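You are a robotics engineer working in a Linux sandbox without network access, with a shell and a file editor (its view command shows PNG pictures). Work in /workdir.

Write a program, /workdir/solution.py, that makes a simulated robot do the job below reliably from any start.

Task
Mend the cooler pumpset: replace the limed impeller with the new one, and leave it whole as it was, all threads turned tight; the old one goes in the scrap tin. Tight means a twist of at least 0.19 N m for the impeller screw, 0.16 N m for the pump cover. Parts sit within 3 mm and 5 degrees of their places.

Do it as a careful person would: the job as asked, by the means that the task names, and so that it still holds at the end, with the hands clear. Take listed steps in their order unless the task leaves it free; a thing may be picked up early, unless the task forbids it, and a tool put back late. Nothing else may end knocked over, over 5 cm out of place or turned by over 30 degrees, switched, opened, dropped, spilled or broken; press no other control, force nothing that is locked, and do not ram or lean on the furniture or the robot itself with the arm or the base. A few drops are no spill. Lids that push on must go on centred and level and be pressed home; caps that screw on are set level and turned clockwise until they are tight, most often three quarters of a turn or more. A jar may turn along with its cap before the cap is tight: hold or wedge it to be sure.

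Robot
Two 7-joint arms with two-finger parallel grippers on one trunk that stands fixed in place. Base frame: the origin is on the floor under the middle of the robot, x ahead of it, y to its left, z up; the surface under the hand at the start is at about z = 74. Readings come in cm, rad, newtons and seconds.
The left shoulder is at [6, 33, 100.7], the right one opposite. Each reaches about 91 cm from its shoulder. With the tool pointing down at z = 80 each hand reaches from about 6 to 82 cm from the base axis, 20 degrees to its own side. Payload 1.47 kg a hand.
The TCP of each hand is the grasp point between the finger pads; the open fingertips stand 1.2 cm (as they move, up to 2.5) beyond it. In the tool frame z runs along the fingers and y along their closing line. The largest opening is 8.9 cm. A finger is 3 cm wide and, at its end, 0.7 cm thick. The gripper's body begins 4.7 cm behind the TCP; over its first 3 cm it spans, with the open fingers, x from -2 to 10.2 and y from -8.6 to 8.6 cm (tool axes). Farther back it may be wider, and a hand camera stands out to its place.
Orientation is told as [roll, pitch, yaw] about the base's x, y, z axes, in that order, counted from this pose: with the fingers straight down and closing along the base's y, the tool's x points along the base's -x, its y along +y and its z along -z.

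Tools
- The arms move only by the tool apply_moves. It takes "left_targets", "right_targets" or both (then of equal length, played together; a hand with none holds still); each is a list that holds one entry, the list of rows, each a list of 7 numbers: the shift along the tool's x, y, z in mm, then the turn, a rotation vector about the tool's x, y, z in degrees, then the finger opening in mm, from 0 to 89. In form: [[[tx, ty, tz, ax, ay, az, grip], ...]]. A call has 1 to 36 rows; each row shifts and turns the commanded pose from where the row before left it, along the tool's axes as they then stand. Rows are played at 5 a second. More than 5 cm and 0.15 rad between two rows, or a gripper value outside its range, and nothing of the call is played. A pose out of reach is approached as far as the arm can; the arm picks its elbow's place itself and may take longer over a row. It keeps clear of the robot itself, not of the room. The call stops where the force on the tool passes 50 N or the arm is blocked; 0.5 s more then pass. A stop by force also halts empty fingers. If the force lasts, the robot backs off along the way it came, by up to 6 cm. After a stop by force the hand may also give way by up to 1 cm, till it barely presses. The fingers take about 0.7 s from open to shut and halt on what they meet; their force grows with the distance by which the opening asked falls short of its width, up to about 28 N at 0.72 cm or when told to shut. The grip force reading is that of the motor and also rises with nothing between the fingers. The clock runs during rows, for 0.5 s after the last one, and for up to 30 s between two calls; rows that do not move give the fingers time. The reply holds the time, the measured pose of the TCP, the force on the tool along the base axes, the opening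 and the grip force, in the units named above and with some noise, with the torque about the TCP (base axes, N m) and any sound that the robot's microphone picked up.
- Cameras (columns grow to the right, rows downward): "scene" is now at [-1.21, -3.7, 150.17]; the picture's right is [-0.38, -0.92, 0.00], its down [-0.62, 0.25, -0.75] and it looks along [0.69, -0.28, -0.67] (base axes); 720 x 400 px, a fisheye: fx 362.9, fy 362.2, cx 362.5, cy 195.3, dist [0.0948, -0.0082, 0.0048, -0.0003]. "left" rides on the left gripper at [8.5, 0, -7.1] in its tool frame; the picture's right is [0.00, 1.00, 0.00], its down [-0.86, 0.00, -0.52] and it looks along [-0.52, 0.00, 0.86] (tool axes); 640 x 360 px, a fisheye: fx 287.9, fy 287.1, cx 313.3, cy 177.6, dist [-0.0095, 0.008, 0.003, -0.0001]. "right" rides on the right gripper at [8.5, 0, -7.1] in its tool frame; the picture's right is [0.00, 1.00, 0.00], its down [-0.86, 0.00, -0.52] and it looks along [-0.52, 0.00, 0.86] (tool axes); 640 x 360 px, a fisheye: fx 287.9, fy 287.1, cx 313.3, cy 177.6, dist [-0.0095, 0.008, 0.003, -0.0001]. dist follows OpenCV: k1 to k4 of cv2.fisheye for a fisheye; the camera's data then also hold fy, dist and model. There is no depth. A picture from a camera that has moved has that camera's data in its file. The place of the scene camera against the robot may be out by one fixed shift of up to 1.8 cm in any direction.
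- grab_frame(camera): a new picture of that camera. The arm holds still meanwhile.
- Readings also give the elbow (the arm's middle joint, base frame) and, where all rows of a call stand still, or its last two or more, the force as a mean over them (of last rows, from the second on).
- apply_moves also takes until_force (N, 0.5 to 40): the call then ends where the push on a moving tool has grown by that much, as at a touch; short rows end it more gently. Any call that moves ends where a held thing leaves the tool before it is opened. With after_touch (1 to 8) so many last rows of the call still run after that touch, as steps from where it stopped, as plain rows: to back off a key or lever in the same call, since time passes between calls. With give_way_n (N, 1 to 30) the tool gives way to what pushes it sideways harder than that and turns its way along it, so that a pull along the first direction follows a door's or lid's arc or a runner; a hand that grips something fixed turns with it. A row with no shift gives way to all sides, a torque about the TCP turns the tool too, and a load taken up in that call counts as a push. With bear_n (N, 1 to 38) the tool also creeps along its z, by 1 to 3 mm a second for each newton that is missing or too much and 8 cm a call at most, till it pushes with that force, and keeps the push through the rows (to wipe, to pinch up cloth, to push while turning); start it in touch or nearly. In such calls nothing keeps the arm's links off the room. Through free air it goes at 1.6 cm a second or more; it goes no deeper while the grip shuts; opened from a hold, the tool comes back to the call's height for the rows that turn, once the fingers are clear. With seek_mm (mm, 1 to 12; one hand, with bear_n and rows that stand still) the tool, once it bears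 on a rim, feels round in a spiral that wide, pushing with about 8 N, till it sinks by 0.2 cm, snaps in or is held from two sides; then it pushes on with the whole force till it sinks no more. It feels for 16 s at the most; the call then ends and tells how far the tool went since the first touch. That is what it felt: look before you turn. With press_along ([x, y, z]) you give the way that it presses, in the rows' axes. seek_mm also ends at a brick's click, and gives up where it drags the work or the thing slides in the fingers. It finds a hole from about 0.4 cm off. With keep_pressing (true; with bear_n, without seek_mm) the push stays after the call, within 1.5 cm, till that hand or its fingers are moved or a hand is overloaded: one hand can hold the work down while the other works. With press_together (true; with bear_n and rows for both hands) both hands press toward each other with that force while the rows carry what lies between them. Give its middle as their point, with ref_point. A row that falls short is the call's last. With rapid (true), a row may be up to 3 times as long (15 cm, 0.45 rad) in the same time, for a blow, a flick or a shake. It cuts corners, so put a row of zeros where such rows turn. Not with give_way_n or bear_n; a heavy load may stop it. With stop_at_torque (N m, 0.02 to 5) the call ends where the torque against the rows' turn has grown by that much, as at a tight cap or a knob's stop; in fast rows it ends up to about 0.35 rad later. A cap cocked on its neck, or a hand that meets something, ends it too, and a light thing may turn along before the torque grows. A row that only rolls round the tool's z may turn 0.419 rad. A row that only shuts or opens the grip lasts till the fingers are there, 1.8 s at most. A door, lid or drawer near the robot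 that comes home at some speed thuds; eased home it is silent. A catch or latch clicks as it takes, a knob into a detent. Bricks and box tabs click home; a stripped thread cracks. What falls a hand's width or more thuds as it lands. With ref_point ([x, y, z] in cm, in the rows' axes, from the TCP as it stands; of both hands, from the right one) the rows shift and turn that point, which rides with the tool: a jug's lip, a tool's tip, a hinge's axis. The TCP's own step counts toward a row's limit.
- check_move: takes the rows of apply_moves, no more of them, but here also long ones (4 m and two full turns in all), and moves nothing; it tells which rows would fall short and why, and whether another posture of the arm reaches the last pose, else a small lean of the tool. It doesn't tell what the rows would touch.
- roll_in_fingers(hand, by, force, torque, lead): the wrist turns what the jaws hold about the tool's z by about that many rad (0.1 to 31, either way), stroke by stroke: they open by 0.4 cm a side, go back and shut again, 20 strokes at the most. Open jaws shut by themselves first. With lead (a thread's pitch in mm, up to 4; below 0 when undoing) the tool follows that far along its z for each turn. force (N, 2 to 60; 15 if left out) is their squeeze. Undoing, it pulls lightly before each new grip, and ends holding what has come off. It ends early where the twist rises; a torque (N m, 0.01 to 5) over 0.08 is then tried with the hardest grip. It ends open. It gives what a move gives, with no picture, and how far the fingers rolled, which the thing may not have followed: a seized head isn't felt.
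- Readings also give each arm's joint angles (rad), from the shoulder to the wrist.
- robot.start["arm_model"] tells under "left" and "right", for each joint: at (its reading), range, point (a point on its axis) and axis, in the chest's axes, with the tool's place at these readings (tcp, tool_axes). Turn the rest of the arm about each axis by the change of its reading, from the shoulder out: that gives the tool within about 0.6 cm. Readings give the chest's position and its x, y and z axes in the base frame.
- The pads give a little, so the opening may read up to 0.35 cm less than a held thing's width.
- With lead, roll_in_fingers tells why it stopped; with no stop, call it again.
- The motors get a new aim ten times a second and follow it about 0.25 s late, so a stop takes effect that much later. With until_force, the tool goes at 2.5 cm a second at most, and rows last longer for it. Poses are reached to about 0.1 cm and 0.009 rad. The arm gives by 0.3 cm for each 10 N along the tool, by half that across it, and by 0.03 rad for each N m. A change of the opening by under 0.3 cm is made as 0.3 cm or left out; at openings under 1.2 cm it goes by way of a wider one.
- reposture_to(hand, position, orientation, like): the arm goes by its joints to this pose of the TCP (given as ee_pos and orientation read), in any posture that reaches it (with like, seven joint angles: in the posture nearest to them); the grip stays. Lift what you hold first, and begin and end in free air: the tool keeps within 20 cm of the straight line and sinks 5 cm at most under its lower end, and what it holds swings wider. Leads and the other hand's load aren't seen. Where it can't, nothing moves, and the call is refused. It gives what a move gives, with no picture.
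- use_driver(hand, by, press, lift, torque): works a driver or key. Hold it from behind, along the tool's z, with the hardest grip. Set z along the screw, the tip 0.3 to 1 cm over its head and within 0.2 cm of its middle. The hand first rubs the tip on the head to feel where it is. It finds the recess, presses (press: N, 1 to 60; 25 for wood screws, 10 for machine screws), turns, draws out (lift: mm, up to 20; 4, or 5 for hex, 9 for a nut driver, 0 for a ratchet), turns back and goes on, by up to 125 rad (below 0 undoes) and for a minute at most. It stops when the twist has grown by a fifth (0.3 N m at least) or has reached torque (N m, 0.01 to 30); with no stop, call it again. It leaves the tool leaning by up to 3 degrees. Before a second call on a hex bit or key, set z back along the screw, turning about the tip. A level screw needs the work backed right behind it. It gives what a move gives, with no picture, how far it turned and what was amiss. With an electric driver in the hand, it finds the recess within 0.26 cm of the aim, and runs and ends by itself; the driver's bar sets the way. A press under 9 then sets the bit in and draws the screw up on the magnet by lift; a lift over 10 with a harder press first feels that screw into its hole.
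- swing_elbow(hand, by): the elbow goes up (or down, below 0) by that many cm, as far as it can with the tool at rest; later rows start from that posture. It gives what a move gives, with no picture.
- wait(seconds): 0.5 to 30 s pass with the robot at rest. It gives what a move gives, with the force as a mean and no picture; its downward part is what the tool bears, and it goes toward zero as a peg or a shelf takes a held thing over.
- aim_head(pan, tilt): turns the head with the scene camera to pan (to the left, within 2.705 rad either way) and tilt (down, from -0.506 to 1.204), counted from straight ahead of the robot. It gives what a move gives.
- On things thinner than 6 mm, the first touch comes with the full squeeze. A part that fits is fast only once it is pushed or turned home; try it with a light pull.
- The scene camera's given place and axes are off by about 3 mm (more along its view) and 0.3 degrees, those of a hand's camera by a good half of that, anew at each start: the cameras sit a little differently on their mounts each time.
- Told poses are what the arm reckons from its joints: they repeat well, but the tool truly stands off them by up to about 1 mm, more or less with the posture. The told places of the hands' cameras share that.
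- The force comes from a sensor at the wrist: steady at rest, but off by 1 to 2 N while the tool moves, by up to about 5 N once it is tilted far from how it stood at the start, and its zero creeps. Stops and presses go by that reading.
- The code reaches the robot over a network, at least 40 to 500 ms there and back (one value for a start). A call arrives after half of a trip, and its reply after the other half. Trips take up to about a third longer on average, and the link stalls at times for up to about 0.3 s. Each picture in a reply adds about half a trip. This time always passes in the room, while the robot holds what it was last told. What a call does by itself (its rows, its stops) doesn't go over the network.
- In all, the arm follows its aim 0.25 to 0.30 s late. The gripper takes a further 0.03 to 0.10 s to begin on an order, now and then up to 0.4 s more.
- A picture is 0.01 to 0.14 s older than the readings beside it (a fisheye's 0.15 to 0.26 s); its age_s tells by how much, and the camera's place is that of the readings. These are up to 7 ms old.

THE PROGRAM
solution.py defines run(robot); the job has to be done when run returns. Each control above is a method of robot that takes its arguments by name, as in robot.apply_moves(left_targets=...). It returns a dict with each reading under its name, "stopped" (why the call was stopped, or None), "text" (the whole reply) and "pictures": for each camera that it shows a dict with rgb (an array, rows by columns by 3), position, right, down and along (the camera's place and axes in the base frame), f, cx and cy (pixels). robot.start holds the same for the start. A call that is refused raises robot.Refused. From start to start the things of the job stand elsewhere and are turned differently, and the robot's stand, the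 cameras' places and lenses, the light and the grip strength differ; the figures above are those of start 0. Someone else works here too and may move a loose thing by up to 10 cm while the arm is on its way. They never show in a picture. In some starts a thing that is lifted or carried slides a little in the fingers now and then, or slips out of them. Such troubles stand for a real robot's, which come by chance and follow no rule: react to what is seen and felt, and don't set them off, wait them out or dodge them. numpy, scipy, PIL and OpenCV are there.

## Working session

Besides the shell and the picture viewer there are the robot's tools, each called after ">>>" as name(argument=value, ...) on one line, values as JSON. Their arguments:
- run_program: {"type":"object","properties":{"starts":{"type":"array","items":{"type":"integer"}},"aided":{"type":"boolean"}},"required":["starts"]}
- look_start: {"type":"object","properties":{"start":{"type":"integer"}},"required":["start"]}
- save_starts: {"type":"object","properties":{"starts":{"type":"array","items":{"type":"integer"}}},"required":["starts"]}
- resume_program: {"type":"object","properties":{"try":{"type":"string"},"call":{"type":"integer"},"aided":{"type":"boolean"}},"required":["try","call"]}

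Start 0 reads:
clock: 0.0
left_ee_pos: [36.63, 13.86, 117.74]
left_orientation: [0.0, 0.0, 0.0]
left_force: [0.0, -0.1, 0.0]
left_torque: [0.01, 0.0, 0.0]
left_grip_width: 8.88
left_finger_force: 0.0
left_joint angles: [0.93, -0.34, -0.278, 1.759, -0.093, 1.71, -2.485]
left_elbow: [4.08, 37.92, 130.0]
right_ee_pos: [35.16, -17.23, 112.39]
right_orientation: [0.0, 0.0, 0.002]
right_force: [0.0, 0.0, -0.1]
right_torque: [0.0, 0.0, 0.0]
right_grip_width: 8.88
right_finger_force: 0.0
right_joint angles: [1.08, -0.531, -0.407, 2.033, -0.202, 1.602, -2.424]
right_elbow: [2.8, -43.41, 128.4]
chest position: [0.01, 0.0, 100.7]
chest axes: [[1.0, 0.0004, 0.0], [-0.0004, 1.0, 0.0], [0.0, 0.0, 1.0]]
head pan, tilt: [-0.391, 0.73]
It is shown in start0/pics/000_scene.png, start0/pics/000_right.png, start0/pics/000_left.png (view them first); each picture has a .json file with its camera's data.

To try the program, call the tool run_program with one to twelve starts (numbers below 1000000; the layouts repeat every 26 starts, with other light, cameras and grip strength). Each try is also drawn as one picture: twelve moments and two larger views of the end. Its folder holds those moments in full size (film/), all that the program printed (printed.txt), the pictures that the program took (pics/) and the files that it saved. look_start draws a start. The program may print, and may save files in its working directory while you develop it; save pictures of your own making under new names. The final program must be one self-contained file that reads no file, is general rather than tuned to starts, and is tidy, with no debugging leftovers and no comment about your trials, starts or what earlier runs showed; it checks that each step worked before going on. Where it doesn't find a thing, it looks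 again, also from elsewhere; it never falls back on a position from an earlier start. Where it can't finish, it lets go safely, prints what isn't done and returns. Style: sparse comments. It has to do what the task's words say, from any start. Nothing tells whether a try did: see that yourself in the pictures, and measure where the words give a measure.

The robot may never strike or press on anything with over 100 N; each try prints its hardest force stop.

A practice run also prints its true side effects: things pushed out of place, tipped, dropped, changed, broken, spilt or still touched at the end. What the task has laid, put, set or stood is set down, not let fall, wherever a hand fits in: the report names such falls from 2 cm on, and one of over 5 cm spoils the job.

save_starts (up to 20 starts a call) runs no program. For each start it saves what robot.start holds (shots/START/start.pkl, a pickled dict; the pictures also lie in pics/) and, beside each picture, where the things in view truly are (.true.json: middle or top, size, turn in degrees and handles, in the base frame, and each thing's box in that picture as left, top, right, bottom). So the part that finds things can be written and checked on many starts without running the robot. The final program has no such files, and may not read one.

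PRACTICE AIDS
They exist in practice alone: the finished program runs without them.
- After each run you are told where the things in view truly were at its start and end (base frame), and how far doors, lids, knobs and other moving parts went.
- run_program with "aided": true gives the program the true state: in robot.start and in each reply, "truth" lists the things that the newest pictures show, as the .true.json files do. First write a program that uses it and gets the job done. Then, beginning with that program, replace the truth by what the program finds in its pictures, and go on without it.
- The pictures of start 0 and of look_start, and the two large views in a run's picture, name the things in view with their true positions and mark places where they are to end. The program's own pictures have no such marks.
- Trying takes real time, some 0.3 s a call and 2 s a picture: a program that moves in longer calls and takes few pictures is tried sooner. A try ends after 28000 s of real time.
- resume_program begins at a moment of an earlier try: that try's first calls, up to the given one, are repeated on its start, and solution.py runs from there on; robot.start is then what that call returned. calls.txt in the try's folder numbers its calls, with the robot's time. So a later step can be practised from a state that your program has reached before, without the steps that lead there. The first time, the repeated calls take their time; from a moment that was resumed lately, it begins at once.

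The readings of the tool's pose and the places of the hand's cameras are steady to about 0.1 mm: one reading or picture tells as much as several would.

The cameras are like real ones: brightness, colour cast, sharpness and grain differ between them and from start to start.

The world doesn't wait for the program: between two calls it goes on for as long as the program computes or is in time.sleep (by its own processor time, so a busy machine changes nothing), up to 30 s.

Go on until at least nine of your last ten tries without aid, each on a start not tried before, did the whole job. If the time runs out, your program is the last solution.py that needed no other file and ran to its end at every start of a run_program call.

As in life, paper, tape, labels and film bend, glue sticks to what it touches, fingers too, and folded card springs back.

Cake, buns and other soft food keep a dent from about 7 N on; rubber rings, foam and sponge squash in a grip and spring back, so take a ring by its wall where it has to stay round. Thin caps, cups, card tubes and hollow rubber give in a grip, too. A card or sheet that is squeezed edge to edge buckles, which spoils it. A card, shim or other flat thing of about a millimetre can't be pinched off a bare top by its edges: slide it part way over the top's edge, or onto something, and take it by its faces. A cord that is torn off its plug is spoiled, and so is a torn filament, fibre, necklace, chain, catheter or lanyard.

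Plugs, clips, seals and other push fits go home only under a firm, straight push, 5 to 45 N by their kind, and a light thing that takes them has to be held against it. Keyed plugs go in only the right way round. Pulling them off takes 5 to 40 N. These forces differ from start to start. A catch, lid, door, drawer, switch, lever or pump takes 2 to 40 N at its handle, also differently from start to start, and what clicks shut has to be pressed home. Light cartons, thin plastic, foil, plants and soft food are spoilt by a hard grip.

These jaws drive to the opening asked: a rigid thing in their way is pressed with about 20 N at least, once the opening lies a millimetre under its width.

```bash
cd /workdir; ls -laR . | head -50; cat start0/pics/*.json; nproc; free -g; python3 -c "import cv2, scipy, numpy; print(cv2.__version__, scipy.__version__, numpy.__version__)"
```

```text
.:
total 16
drwxr-xr-x  4 agent agent 4096 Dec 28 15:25 .
drwxr-xr-x 22 root  root  4096 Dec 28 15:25 ..
drwxr-xr-x  2 agent agent 4096 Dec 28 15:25 pics
drwxr-xr-x  3 agent agent 4096 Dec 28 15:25 start0

./pics:
total 8
drwxr-xr-x 2 agent agent 4096 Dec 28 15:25 .
drwxr-xr-x 4 agent agent 4096 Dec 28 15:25 ..

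./start0:
total 12
drwxr-xr-x 3 agent agent 4096 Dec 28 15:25 .
drwxr-xr-x 4 agent agent 4096 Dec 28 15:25 ..
drwxr-xr-x 2 agent agent 4096 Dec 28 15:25 pics

./start0/pics:
total 992
drwxr-xr-x 2 agent agent   4096 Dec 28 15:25 .
drwxr-xr-x 3 agent agent   4096 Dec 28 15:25 ..
-rw-r--r-- 1 agent agent    268 Jan  1  1970 000_left.json
-rw-r--r-- 1 agent agent 321640 Jan  1  1970 000_left.png
-rw-r--r-- 1 agent agent    270 Jan  1  1970 000_right.json
-rw-r--r-- 1 agent agent 345196 Jan  1  1970 000_right.png
-rw-r--r-- 1 agent agent    272 Jan  1  1970 000_scene.json
-rw-r--r-- 1 agent agent 322193 Jan  1  1970 000_scene.png
{"position": [28.13, 13.86, 124.75], "right": [-0.0022, 1.0, 0.0004], "down": [0.8564, 0.0017, 0.5164], "along": [0.5164, 0.0014, -0.8564], "f": 287.9, "cx": 313.3, "cy": 177.6, "fy": 287.1, "dist": [-0.0095, 0.008, 0.003, -0.0001], "model": "fisheye", "age_s": 0.181}{"position": [26.69, -17.22, 119.48], "right": [-0.0022, 1.0, -0.0006], "down": [0.8565, 0.0022, 0.5162], "along": [0.5162, 0.0006, -0.8565], "f": 287.9, "cx": 313.3, "cy": 177.6, "fy": 287.1, "dist": [-0.0095, 0.008, 0.003, -0.0001], "model": "fisheye", "age_s": 0.198}{"position": [-1.21, -3.7, 150.17], "right": [-0.3809, -0.9246, 0.0], "down": [-0.6162, 0.2538, -0.7455], "along": [0.6893, -0.284, -0.6665], "f": 362.9, "cx": 362.5, "cy": 195.3, "fy": 362.2, "dist": [0.0948, -0.0082, 0.0048, -0.0003], "model": "fisheye", "age_s": 0.201}2
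               total        used        free      shared  buff/cache   available
Mem:               3           0           3           0           0           3
Swap:              0           0           0
4.12.0 1.16.1 2.3.5
```

View /workdir/start0/pics/000_scene.png

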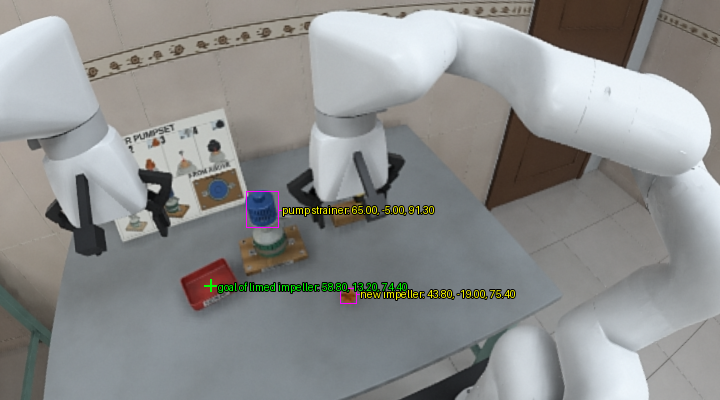

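View /workdir/start0/pics/000_right.png

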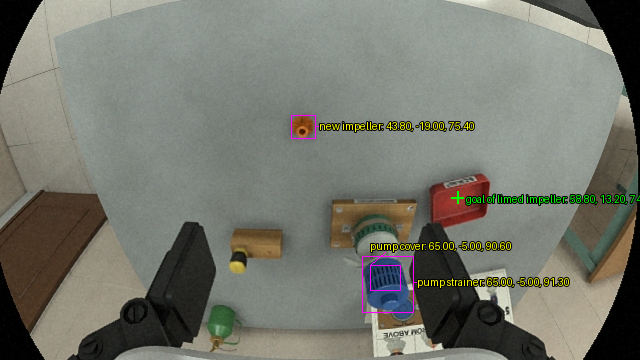

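View /workdir/start0/pics/000_left.png

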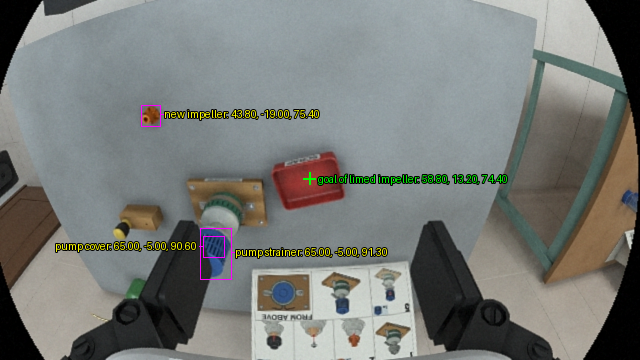

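>>> save_starts(starts=[0,1,2,3,4,5,6,7,8,9,10,11,12])

```text
shots/0: start.pkl, pics/000_scene.true.json, pics/000_right.true.json, pics/000_left.true.json
shots/1: start.pkl, pics/000_scene.true.json, pics/000_right.true.json, pics/000_left.true.json
shots/2: start.pkl, pics/000_scene.true.json, pics/000_right.true.json, pics/000_left.true.json
shots/3: start.pkl, pics/000_scene.true.json, pics/000_right.true.json, pics/000_left.true.json
shots/4: start.pkl, pics/000_scene.true.json, pics/000_right.true.json, pics/000_left.true.json
shots/5: start.pkl, pics/000_scene.true.json, pics/000_right.true.json, pics/000_left.true.json
shots/6: start.pkl, pics/000_scene.true.json, pics/000_right.true.json, pics/000_left.true.json
shots/7: start.pkl, pics/000_scene.true.json, pics/000_right.true.json, pics/000_left.true.json
shots/8: start.pkl, pics/000_scene.true.json, pics/000_right.true.json, pics/000_left.true.json
shots/9: start.pkl, pics/000_scene.true.json, pics/000_right.true.json, pics/000_left.true.json
shots/10: start.pkl, pics/000_scene.true.json, pics/000_right.true.json, pics/000_left.true.json
shots/11: start.pkl, pics/000_scene.true.json, pics/000_right.true.json, pics/000_left.true.json
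shots/12: start.pkl, pics/000_scene.true.json, pics/000_right.true.json, pics/000_left.true.json
```

```bash
cd /workdir; ls -R shots/0; for f in shots/0/pics/*.true.json; do echo $f; cat $f; echo; done; python3 -c "
import pickle
d=pickle.load(open('shots/0/start.pkl','rb'))
for k,v in d.items():
    if k=='pictures':
        for c,p in v.items(): print(c,{a:(b if a!='rgb' else b.shape) for a,b in p.items()})
    else: print(k,repr(v))
"
```

```text
shots/0:
pics
start.pkl

shots/0/pics:
000_left.json
000_left.png
000_left.true.json
000_right.json
000_right.png
000_right.true.json
000_scene.json
000_scene.png
000_scene.true.json
shots/0/pics/000_left.true.json
{"time_s": 0.0, "things": [{"name": "new impeller", "centre": [43.8, -19.0, 75.4], "size": [3.7, 3.7, 2.8], "yaw": -116.0, "tilt": 0, "foot_top_z": [74.0, 76.8], "box": [141, 105, 160, 126]}, {"name": "pump cover", "centre": [65.0, -5.0, 90.6], "size": [5.6, 5.6, 3.8], "yaw": -90.0, "tilt": 0, "foot_top_z": [88.7, 92.5], "box": [203, 236, 224, 257]}, {"name": "pump strainer", "centre": [65.0, -5.0, 91.3], "size": [6.9, 6.9, 7.6], "yaw": -90.0, "tilt": 0, "foot_top_z": [87.5, 95.1], "box": [200, 228, 231, 279]}, {"name": "kpump scrap", "top": [58.8, 13.2, 74.4], "size": [12.4, 9.4], "yaw": -75.0}]}
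shots/0/pics/000_right.true.json
{"time_s": 0.0, "things": [{"name": "new impeller", "centre": [43.8, -19.0, 75.4], "size": [3.7, 3.7, 2.8], "yaw": -116.0, "tilt": 0, "foot_top_z": [74.0, 76.8], "box": [291, 115, 315, 138]}, {"name": "pump cover", "centre": [65.0, -5.0, 90.6], "size": [5.6, 5.6, 3.8], "yaw": -90.0, "tilt": 0, "foot_top_z": [88.7, 92.5], "box": [370, 265, 400, 290]}, {"name": "pump strainer", "centre": [65.0, -5.0, 91.3], "size": [6.9, 6.9, 7.6], "yaw": -90.0, "tilt": 0, "foot_top_z": [87.5, 95.1], "box": [362, 256, 413, 312]}, {"name": "kpump scrap", "top": [58.8, 13.2, 74.4], "size": [12.4, 9.4], "yaw": -75.0}]}
shots/0/pics/000_scene.true.json
{"time_s": 0.0, "things": [{"name": "new impeller", "centre": [43.8, -19.0, 75.4], "size": [3.7, 3.7, 2.8], "yaw": -116.0, "tilt": 0, "foot_top_z": [74.0, 76.8], "box": [340, 288, 356, 303]}, {"name": "pump cover", "centre": [65.0, -5.0, 90.6], "size": [5.6, 5.6, 3.8], "yaw": -90.0, "tilt": 0, "foot_top_z": [88.7, 92.5]}, {"name": "pump strainer", "centre": [65.0, -5.0, 91.3], "size": [6.9, 6.9, 7.6], "yaw": -90.0, "tilt": 0, "foot_top_z": [87.5, 95.1], "box": [246, 191, 278, 227]}, {"name": "kpump scrap", "top": [58.8, 13.2, 74.4], "size": [12.4, 9.4], "yaw": -75.0}]}
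stopped None
text 'clock: 0.0\nleft_ee_pos: [36.63, 13.86, 117.74]\nleft_orientation: [0.0, 0.0, 0.0]\nleft_force: [0.0, -0.1, 0.0]\nleft_torque: [0.01, 0.0, 0.0]\nleft_grip_width: 8.88\nleft_finger_force: 0.0\nleft_joint angles: [0.93, -0.34, -0.278, 1.759, -0.093, 1.71, -2.485]\nleft_elbow: [4.08, 37.92, 130.0]\nright_ee_pos: [35.16, -17.23, 112.39]\nright_orientation: [0.0, 0.0, 0.002]\nright_force: [0.0, 0.0, -0.1]\nright_torque: [0.0, 0.0, 0.0]\nright_grip_width: 8.88\nright_finger_force: 0.0\nright_joint angles: [1.08, -0.531, -0.407, 2.033, -0.202, 1.602, -2.424]\nright_elbow: [2.8, -43.41, 128.4]\nchest position: [0.01, 0.0, 100.7]\nchest axes: [[1.0, 0.0004, 0.0], [-0.0004, 1.0, 0.0], [0.0, 0.0, 1.0]]\nhead pan, tilt: [-0.391, 0.73]'
clock 0.0
left_ee_pos [36.63, 13.86, 117.74]
left_orientation [0.0, 0.0, 0.0]
left_force [0.0, -0.1, 0.0]
left_torque [0.01, 0.0, 0.0]
left_grip_width 8.88
left_finger_force 0.0
left_joint angles [0.93, -0.34, -0.278, 1.759, -0.093, 1.71, -2.485]
left_elbow [4.08, 37.92, 130.0]
right_ee_pos [35.16, -17.23, 112.39]
right_orientation [0.0, 0.0, 0.002]
right_force [0.0, 0.0, -0.1]
right_torque [0.0, 0.0, 0.0]
right_grip_width 8.88
right_finger_force 0.0
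right_joint angles [1.08, -0.531, -0.407, 2.033, -0.202, 1.602, -2.424]
right_elbow [2.8, -43.41, 128.4]
chest position [0.01, 0.0, 100.7]
chest axes [[1.0, 0.0004, 0.0], [-0.0004, 1.0, 0.0], [0.0, 0.0, 1.0]]
head pan, tilt [-0.391, 0.73]
scene {'position': array([ -1.21,  -3.7 , 150.17]), 'right': array([-0.3809, -0.9246,  0.    ]), 'down': array([-0.6162,  0.2538, -0.7455]), 'along': array([ 0.6893, -0.284 , -0.6665]), 'f': 362.9, 'cx': 362.5, 'cy': 195.3, 'fy': 362.2, 'dist': array([ 0.0948, -0.0082,  0.0048, -0.0003]), 'model': 'fisheye', 'age_s': 0.201, 'rgb': (400, 720, 3)}
right {'position': array([ 26.69, -17.22, 119.48]), 'right': array([-2.2e-03,  1.0e+00, -6.0e-04]), 'down': array([0.8565, 0.0022, 0.5162]), 'along': array([ 5.162e-01,  6.000e-04, -8.565e-01]), 'f': 287.9, 'cx': 313.3, 'cy': 177.6, 'fy': 287.1, 'dist': array([-0.0095,  0.008 ,  0.003 , -0.0001]), 'model': 'fisheye', 'age_s': 0.198, 'rgb': (360, 640, 3)}
left {'position': array([ 28.13,  13.86, 124.75]), 'right': array([-2.2e-03,  1.0e+00,  4.0e-04]), 'down': array([0.8564, 0.0017, 0.5164]), 'along': array([ 0.5164,  0.0014, -0.8564]), 'f': 287.9, 'cx': 313.3, 'cy': 177.6, 'fy': 287.1, 'dist': array([-0.0095,  0.008 ,  0.003 , -0.0001]), 'model': 'fisheye', 'age_s': 0.181, 'rgb': (360, 640, 3)}
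arm_model {'left': {'at': [0.93061, -0.34104, -0.27751, 1.75912, -0.09303, 1.71095, -2.48587], 'range': [[-3.05433, 3.05433], [-2.02458, 2.05949], [-3.05433, 3.05433], [-0.05236, 3.15905], [-3.05433, 3.05433], [-1.65806, 3.10669], [-3.05433, 3.05433]], 'point': [[6.0, 33.0, 0.0], [6.0, 33.0, 0.0], [0.15, 40.86, 27.61], [4.14, 37.9, 29.3], [30.62, 18.46, 41.72], [30.62, 18.46, 41.72], [36.64, 13.83, 32.02]], 'axis': [[0.0, 0.0, -1.0], [0.802, 0.5974, 0.0], [0.1998, -0.2682, -0.9424], [0.617, 0.7816, -0.0916], [-0.7851, 0.6034, -0.1395], [0.6094, 0.7929, 0.0004], [-0.0001, -0.0005, 1.0]], 'slides': [False, False, False, False, False, False, False], 'tcp': [36.64, 13.84, 17.04], 'tool_axes': [[-1.0, -0.0004, -0.0001], [-0.0004, 1.0, 0.0005], [0.0001, 0.0005, -1.0]]}, 'right': {'at': [1.07966, -0.53128, -0.40719, 2.03366, -0.20211, 1.60221, -2.42496], 'range': [[-3.05433, 3.05433], [-2.02458, 2.05949], [-3.05433, 3.05433], [-0.05236, 3.15905], [-3.05433, 3.05433], [-1.65806, 3.10669], [-3.05433, 3.05433]], 'point': [[6.0, -33.0, 0.0], [6.0, -33.0, 0.0], [-1.0, -46.09, 25.26], [2.79, -43.4, 27.7], [29.44, -22.23, 36.36], [29.44, -22.23, 36.36], [35.16, -17.24, 26.66]], 'axis': [[0.0, 0.0, 1.0], [-0.8818, 0.4716, 0.0], [-0.2389, -0.4467, 0.8622], [-0.6487, 0.7342, 0.2006], [0.7532, 0.657, 0.0312], [-0.6573, 0.7536, 0.0], [-0.0003, -0.0002, -1.0]], 'slides': [False, False, False, False, False, False, False], 'tcp': [35.16, -17.24, 11.68], 'tool_axes': [[-1.0, -0.0006, 0.0003], [-0.0006, 1.0, -0.0002], [-0.0003, -0.0002, -1.0]]}}
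```

>>> save_starts(starts=[13,14,15,16,17,18,19,20,21,22,23,24,25])

```text
shots/13: start.pkl, pics/000_scene.true.json, pics/000_right.true.json, pics/000_left.true.json
shots/14: start.pkl, pics/000_scene.true.json, pics/000_right.true.json, pics/000_left.true.json
shots/15: start.pkl, pics/000_scene.true.json, pics/000_right.true.json, pics/000_left.true.json
shots/16: start.pkl, pics/000_scene.true.json, pics/000_right.true.json, pics/000_left.true.json
shots/17: start.pkl, pics/000_scene.true.json, pics/000_right.true.json, pics/000_left.true.json
shots/18: start.pkl, pics/000_scene.true.json, pics/000_right.true.json, pics/000_left.true.json
shots/19: start.pkl, pics/000_scene.true.json, pics/000_right.true.json, pics/000_left.true.json
shots/20: start.pkl, pics/000_scene.true.json, pics/000_right.true.json, pics/000_left.true.json
shots/21: start.pkl, pics/000_scene.true.json, pics/000_right.true.json, pics/000_left.true.json
shots/22: start.pkl, pics/000_scene.true.json, pics/000_right.true.json, pics/000_left.true.json
shots/23: start.pkl, pics/000_scene.true.json, pics/000_right.true.json, pics/000_left.true.json
shots/24: start.pkl, pics/000_scene.true.json, pics/000_right.true.json, pics/000_left.true.json
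shots/25: start.pkl, pics/000_scene.true.json, pics/000_right.true.json, pics/000_left.true.json
```

```bash
cd /workdir; cat > summ.py <<'E'
import json,pickle,glob
for s in range(26):
    d=pickle.load(open(f'shots/{s}/start.pkl','rb'))
    T={}
    for c in ['scene','left','right']:
        for t in json.load(open(f'shots/{s}/pics/000_{c}.true.json'))['things']:
            T[t['name']]=t
    print(s,'L',d['left_ee_pos'],'R',d['right_ee_pos'],d['head pan, tilt'],d['chest position'], d['left_orientation'],d['right_orientation'])
    for n,t in T.items(): print('    ',n,t.get('centre',t.get('top')),t['size'],t['yaw'],t.get('foot_top_z'))
E
python3 summ.py
```

```text
0 L [36.63, 13.86, 117.74] R [35.16, -17.23, 112.39] [-0.391, 0.73] [0.01, 0.0, 100.7] [0.0, 0.0, 0.0] [0.0, 0.0, 0.002]
     new impeller [43.8, -19.0, 75.4] [3.7, 3.7, 2.8] -116.0 [74.0, 76.8]
     pump cover [65.0, -5.0, 90.6] [5.6, 5.6, 3.8] -90.0 [88.7, 92.5]
     pump strainer [65.0, -5.0, 91.3] [6.9, 6.9, 7.6] -90.0 [87.5, 95.1]
     kpump scrap [58.8, 13.2, 74.4] [12.4, 9.4] -75.0 None
1 L [37.54, 10.85, 115.23] R [35.06, -17.4, 119.26] [-0.429, 0.449] [-0.01, 0.01, 100.71] [0.002, 0.002, 0.0] [-0.003, 0.002, -0.002]
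     new impeller [47.8, -23.1, 75.4] [3.7, 3.7, 2.8] 95.0 [74.0, 76.8]
     pump cover [65.0, -10.0, 90.6] [5.6, 5.6, 3.8] -90.0 [88.7, 92.5]
     pump strainer [65.0, -10.0, 91.3] [6.9, 6.9, 7.6] -90.0 [87.5, 95.1]
     kpump scrap [60.7, 18.5, 74.4] [12.4, 9.4] -53.0 None
2 L [35.59, 16.37, 114.47] R [36.53, -14.33, 113.78] [-0.323, 0.78] [-0.02, 0.0, 100.71] [0.002, 0.0, 0.002] [0.002, 0.0, -0.003]
     new impeller [51.7, -17.9, 75.4] [3.7, 3.7, 2.8] 44.0 [74.0, 76.8]
     pump cover [65.0, 0.0, 90.6] [5.6, 5.6, 3.8] -90.0 [88.7, 92.5]
     pump strainer [65.0, 0.0, 91.3] [6.9, 6.9, 7.6] -90.0 [87.5, 95.1]
     kpump scrap [69.0, 30.1, 74.4] [12.4, 9.4] -95.0 None
3 L [36.62, 13.82, 110.29] R [35.32, -16.83, 120.07] [0.141, 0.787] [-0.02, -0.01, 100.68] [-0.002, -0.002, -0.005] [0.002, 0.0, 0.002]
     new impeller [52.9, -19.2, 75.4] [3.7, 3.7, 2.8] -167.0 [74.0, 76.8]
     pump cover [65.0, -5.0, 90.6] [5.6, 5.6, 3.8] -90.0 [88.7, 92.5]
     pump strainer [65.0, -5.0, 91.3] [6.9, 6.9, 7.6] -90.0 [87.5, 95.1]
     kpump scrap [58.0, 20.9, 74.4] [12.4, 9.4] -107.0 None
     scrap tin [58.0, 20.9, 75.6] [13.0, 10.0, 3.2] -107.0 [74.0, 77.2]
4 L [37.58, 27.05, 110.68] R [39.88, -54.4, 116.37] [0.456, 0.836] [0.0, 0.01, 100.71] [0.0, -0.004, 0.003] [0.002, 0.0, 0.0]
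     new impeller [51.9, 1.9, 75.4] [3.7, 3.7, 2.8] 11.0 [74.0, 76.8]
     pump cover [65.0, 5.0, 90.6] [5.6, 5.6, 3.8] -90.0 [88.7, 92.5]
     pump strainer [65.0, 5.0, 91.3] [6.9, 6.9, 7.6] -90.0 [87.5, 95.1]
     kpump scrap [67.1, 35.5, 74.4] [12.4, 9.4] -121.0 None
5 L [36.74, 13.66, 116.91] R [35.36, -16.78, 115.65] [0.159, 0.941] [-0.01, -0.01, 100.68] [0.0, 0.002, 0.002] [0.0, 0.0, 0.0]
     new impeller [45.4, -19.8, 75.4] [3.7, 3.7, 2.8] -34.0 [74.0, 76.8]
     pump cover [65.0, -5.0, 90.6] [5.6, 5.6, 3.8] -90.0 [88.7, 92.5]
     pump strainer [65.0, -5.0, 91.3] [6.9, 6.9, 7.6] -90.0 [87.5, 95.1]
     kpump scrap [62.9, 14.4, 74.4] [12.4, 9.4] -127.0 None
6 L [37.81, 10.27, 113.4] R [35.44, -16.62, 120.77] [0.019, 0.829] [-0.01, 0.0, 100.69] [0.0, 0.0, 0.0] [-0.003, -0.001, 0.002]
     new impeller [60.6, -24.5, 75.4] [3.7, 3.7, 2.8] 86.0 [74.0, 76.8]
     pump cover [65.0, -10.0, 90.6] [5.6, 5.6, 3.8] -90.0 [88.7, 92.5]
     pump strainer [65.0, -10.0, 91.3] [6.9, 6.9, 7.6] -90.0 [87.5, 95.1]
     kpump scrap [57.6, 23.6, 74.4] [12.4, 9.4] -113.0 None
7 L [38.23, 8.32, 115.59] R [36.13, -15.14, 110.82] [0.054, 0.827] [-0.01, -0.02, 100.69] [0.002, 0.0, 0.0] [0.0, 0.0, 0.002]
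     new impeller [59.7, -23.2, 75.4] [3.7, 3.7, 2.8] -57.0 [74.0, 76.8]
     pump cover [65.0, -10.0, 90.6] [5.6, 5.6, 3.8] -90.0 [88.7, 92.5]
     pump strainer [65.0, -10.0, 91.3] [6.9, 6.9, 7.6] -90.0 [87.5, 95.1]
     kpump scrap [65.3, 20.6, 74.4] [12.4, 9.4] -98.0 None
8 L [35.59, 16.33, 116.08] R [35.9, -15.59, 120.8] [0.34, 0.365] [0.01, 0.01, 100.69] [0.0, 0.002, 0.002] [0.0, 0.001, 0.0]
     new impeller [76.9, -12.1, 75.4] [3.7, 3.7, 2.8] 62.0 [74.0, 76.8]
     pump cover [65.0, -5.0, 90.6] [5.6, 5.6, 3.8] -90.0 [88.7, 92.5]
     pump strainer [65.0, -5.0, 91.3] [6.9, 6.9, 7.6] -90.0 [87.5, 95.1]
     kpump scrap [73.0, 18.1, 74.4] [12.4, 9.4] -83.0 None
9 L [35.31, 16.99, 119.24] R [35.79, -15.86, 114.37] [0.082, 0.852] [0.01, 0.01, 100.7] [0.0, 0.001, 0.0] [0.0, -0.002, 0.004]
     new impeller [53.0, -20.1, 75.4] [3.7, 3.7, 2.8] -168.0 [74.0, 76.8]
     pump cover [65.0, 0.0, 90.6] [5.6, 5.6, 3.8] -90.0 [88.7, 92.5]
     pump strainer [65.0, 0.0, 91.3] [6.9, 6.9, 7.6] -90.0 [87.5, 95.1]
     kpump scrap [74.1, 22.4, 74.4] [12.4, 9.4] -123.0 None
10 L [33.47, 20.29, 117.32] R [38.19, -8.59, 115.94] [0.661, 1.187] [-0.01, 0.01, 100.7] [0.0, 0.0, -0.002] [0.0, 0.0, 0.0]
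     new impeller [53.4, -7.5, 75.4] [3.7, 3.7, 2.8] -167.0 [74.0, 76.8]
     pump cover [65.0, 5.0, 90.6] [5.6, 5.6, 3.8] -90.0 [88.7, 92.5]
     pump strainer [65.0, 5.0, 91.3] [6.9, 6.9, 7.6] -90.0 [87.5, 95.1]
     kpump scrap [59.4, 36.2, 74.4] [12.4, 9.4] -113.0 None
11 L [36.69, 13.8, 117.43] R [33.99, -19.61, 114.19] [0.555, 1.08] [0.01, -0.0, 100.7] [0.0, 0.0, 0.002] [-0.002, 0.0, 0.0]
     new impeller [49.2, -18.9, 75.4] [3.7, 3.7, 2.8] 52.0 [74.0, 76.8]
     pump cover [65.0, -10.0, 90.6] [5.6, 5.6, 3.8] -90.0 [88.7, 92.5]
     pump strainer [65.0, -10.0, 91.3] [6.9, 6.9, 7.6] -90.0 [87.5, 95.1]
     kpump scrap [63.5, 23.9, 74.4] [12.4, 9.4] -51.0 None
12 L [37.64, 10.84, 113.21] R [34.87, -17.83, 117.98] [0.393, 0.867] [-0.02, 0.0, 100.7] [0.0, 0.0, 0.0] [0.0, 0.0, 0.0]
     new impeller [70.2, -17.4, 75.4] [3.7, 3.7, 2.8] -94.0 [74.0, 76.8]
     pump cover [65.0, -5.0, 90.6] [5.6, 5.6, 3.8] -90.0 [88.7, 92.5]
     pump strainer [65.0, -5.0, 91.3] [6.9, 6.9, 7.6] -90.0 [87.5, 95.1]
     kpump scrap [64.8, 19.2, 74.4] [12.4, 9.4] -70.0 None
13 L [37.07, 12.68, 118.89] R [33.82, -19.81, 117.22] [0.377, 0.363] [-0.01, -0.01, 100.71] [0.002, 0.0, 0.002] [0.002, 0.0, 0.0]
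     new impeller [77.3, -19.0, 75.4] [3.7, 3.7, 2.8] -41.0 [74.0, 76.8]
     pump cover [65.0, -10.0, 90.6] [5.6, 5.6, 3.8] -90.0 [88.7, 92.5]
     pump strainer [65.0, -10.0, 91.3] [6.9, 6.9, 7.6] -90.0 [87.5, 95.1]
     kpump scrap [71.9, 15.9, 74.4] [12.4, 9.4] -69.0 None
14 L [36.26, 14.96, 119.58] R [36.04, -15.29, 119.41] [-0.394, 0.67] [-0.01, -0.01, 100.7] [0.0, 0.0, 0.003] [0.002, 0.0, 0.0]
     new impeller [56.0, -22.0, 75.4] [3.7, 3.7, 2.8] 47.0 [74.0, 76.8]
     pump cover [65.0, -5.0, 90.6] [5.6, 5.6, 3.8] -90.0 [88.7, 92.5]
     pump strainer [65.0, -5.0, 91.3] [6.9, 6.9, 7.6] -90.0 [87.5, 95.1]
     kpump scrap [57.9, 17.2, 74.4] [12.4, 9.4] -126.0 None
15 L [38.61, 6.47, 113.35] R [34.92, -17.78, 115.61] [-0.272, 0.881] [-0.02, -0.01, 100.68] [0.0, 0.0, 0.0] [0.0, 0.0, 0.0]
     new impeller [56.2, -28.8, 75.4] [3.7, 3.7, 2.8] 135.0 [74.0, 76.8]
     pump cover [65.0, -10.0, 90.6] [5.6, 5.6, 3.8] -90.0 [88.7, 92.5]
     pump strainer [65.0, -10.0, 91.3] [6.9, 6.9, 7.6] -90.0 [87.5, 95.1]
     kpump scrap [60.3, 8.7, 74.4] [12.4, 9.4] -100.0 None
     scrap tin [60.3, 8.7, 75.6] [13.0, 10.0, 3.2] -100.0 [74.0, 77.2]
16 L [38.8, 25.28, 110.95] R [36.95, -13.08, 118.84] [0.367, 0.731] [0.01, 0.01, 100.72] [0.0, 0.0, 0.002] [0.0, -0.002, 0.002]
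     new impeller [47.0, -6.5, 75.4] [3.7, 3.7, 2.8] 101.0 [74.0, 76.8]
     pump cover [65.0, 5.0, 90.6] [5.6, 5.6, 3.8] -90.0 [88.7, 92.5]
     pump strainer [65.0, 5.0, 91.3] [6.9, 6.9, 7.6] -90.0 [87.5, 95.1]
     kpump scrap [63.0, 30.2, 74.4] [12.4, 9.4] -121.0 None
     scrap tin [63.0, 30.2, 75.6] [13.0, 10.0, 3.2] -121.0 [74.0, 77.2]
17 L [38.26, 8.3, 117.94] R [34.58, -18.35, 111.16] [0.051, 0.92] [-0.0, -0.0, 100.7] [0.0, 0.0, 0.0] [0.0, 0.0, 0.002]
     new impeller [57.2, -18.2, 75.4] [3.7, 3.7, 2.8] -148.0 [74.0, 76.8]
     pump cover [70.0, -15.0, 90.6] [5.6, 5.6, 3.8] -90.0 [88.7, 92.5]
     pump strainer [70.0, -15.0, 91.3] [6.9, 6.9, 7.6] -90.0 [87.5, 95.1]
     kpump scrap [73.9, 15.6, 74.4] [12.4, 9.4] -99.0 None
18 L [35.52, 16.53, 111.53] R [36.34, -14.5, 116.83] [-0.14, 0.834] [-0.0, 0.0, 100.71] [0.001, 0.0, 0.002] [-0.001, 0.002, 0.004]
     new impeller [51.5, -24.4, 75.4] [3.7, 3.7, 2.8] 28.0 [74.0, 76.8]
     pump cover [65.0, 0.0, 90.6] [5.6, 5.6, 3.8] -90.0 [88.7, 92.5]
     pump strainer [65.0, 0.0, 91.3] [6.9, 6.9, 7.6] -90.0 [87.5, 95.1]
     kpump scrap [66.3, 19.1, 74.4] [12.4, 9.4] -95.0 None
19 L [37.75, 10.4, 113.96] R [36.12, -15.08, 111.71] [-0.035, 0.815] [0.01, -0.01, 100.71] [0.002, 0.0, 0.0] [0.0, 0.0, 0.0]
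     new impeller [54.2, -11.1, 75.4] [3.7, 3.7, 2.8] -137.0 [74.0, 76.8]
     pump cover [65.0, -10.0, 90.6] [5.6, 5.6, 3.8] -90.0 [88.7, 92.5]
     pump strainer [65.0, -10.0, 91.3] [6.9, 6.9, 7.6] -90.0 [87.5, 95.1]
     kpump scrap [77.7, 14.9, 74.4] [12.4, 9.4] -91.0 None
20 L [34.35, 18.8, 111.72] R [37.31, -11.78, 114.28] [-0.351, 0.939] [0.0, 0.01, 100.71] [0.0, 0.0, 0.0] [-0.002, 0.002, 0.0]
     new impeller [50.4, -6.8, 75.4] [3.7, 3.7, 2.8] 108.0 [74.0, 76.8]
     pump cover [65.0, 0.0, 90.6] [5.6, 5.6, 3.8] -90.0 [88.7, 92.5]
     pump strainer [65.0, 0.0, 91.3] [6.9, 6.9, 7.6] -90.0 [87.5, 95.1]
     kpump scrap [68.8, 22.3, 74.4] [12.4, 9.4] -85.0 None
21 L [37.49, 11.37, 111.56] R [36.03, -15.41, 116.21] [0.449, 0.801] [0.0, -0.0, 100.7] [0.0, 0.0, 0.0] [0.002, 0.0, 0.0]
     new impeller [70.3, -23.3, 75.4] [3.7, 3.7, 2.8] -123.0 [74.0, 76.8]
     pump cover [65.0, -10.0, 90.6] [5.6, 5.6, 3.8] -90.0 [88.7, 92.5]
     pump strainer [65.0, -10.0, 91.3] [6.9, 6.9, 7.6] -90.0 [87.5, 95.1]
     kpump scrap [63.6, 25.3, 74.4] [12.4, 9.4] -67.0 None
22 L [37.04, 12.67, 120.11] R [37.26, -12.13, 113.02] [0.016, 0.757] [-0.01, -0.0, 100.72] [0.0, 0.0, -0.001] [0.0, 0.0, 0.0]
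     new impeller [72.7, -18.2, 75.4] [3.7, 3.7, 2.8] 6.0 [74.0, 76.8]
     pump cover [65.0, -5.0, 90.6] [5.6, 5.6, 3.8] -90.0 [88.7, 92.5]
     pump strainer [65.0, -5.0, 91.3] [6.9, 6.9, 7.6] -90.0 [87.5, 95.1]
     kpump scrap [73.5, 27.4, 74.4] [12.4, 9.4] -93.0 None
23 L [37.58, 11.0, 119.46] R [33.38, -20.51, 120.79] [-0.038, 0.773] [0.01, -0.02, 100.71] [0.0, 0.0, 0.0] [0.0, 0.0, 0.0]
     new impeller [71.3, -21.3, 75.4] [3.7, 3.7, 2.8] 121.0 [74.0, 76.8]
     pump cover [65.0, -10.0, 90.6] [5.6, 5.6, 3.8] -90.0 [88.7, 92.5]
     pump strainer [65.0, -10.0, 91.3] [6.9, 6.9, 7.6] -90.0 [87.5, 95.1]
     kpump scrap [73.7, 7.5, 74.4] [12.4, 9.4] -104.0 None
24 L [36.56, 14.14, 117.41] R [37.06, -12.55, 114.33] [0.084, 0.869] [0.02, -0.0, 100.71] [0.0, -0.002, 0.0] [0.0, 0.0, 0.0]
     new impeller [38.5, -13.7, 75.4] [3.7, 3.7, 2.8] 10.0 [74.0, 76.8]
     pump cover [65.0, 0.0, 90.6] [5.6, 5.6, 3.8] -90.0 [88.7, 92.5]
     pump strainer [65.0, 0.0, 91.3] [6.9, 6.9, 7.6] -90.0 [87.5, 95.1]
     kpump scrap [69.0, 19.2, 74.4] [12.4, 9.4] -57.0 None
25 L [37.88, 9.96, 112.01] R [36.35, -14.49, 115.91] [-0.047, 0.813] [-0.01, 0.01, 100.7] [0.0, 0.0, 0.002] [0.0, 0.0, 0.002]
     new impeller [50.1, -6.8, 75.4] [3.7, 3.7, 2.8] -2.0 [74.0, 76.8]
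     pump cover [65.0, -10.0, 90.6] [5.6, 5.6, 3.8] -90.0 [88.7, 92.5]
     pump strainer [65.0, -10.0, 91.3] [6.9, 6.9, 7.6] -90.0 [87.5, 95.1]
     kpump scrap [71.2, 12.4, 74.4] [12.4, 9.4] -100.0 None
```

```bash
cd /workdir; mkdir -p v; python3 -c "
from PIL import Image
import pickle
for k,rng in enumerate([range(0,9),range(9,18),range(18,26)]):
    W=Image.new('RGB',(720*3,400*3))
    for i,s in enumerate(rng):
        d=pickle.load(open(f'shots/{s}/start.pkl','rb'))
        W.paste(Image.fromarray(d['pictures']['scene']['rgb']),((i%3)*720,(i//3)*400))
    W.save(f'v/sc{k}.png')
"
```

```text
(no output)
```

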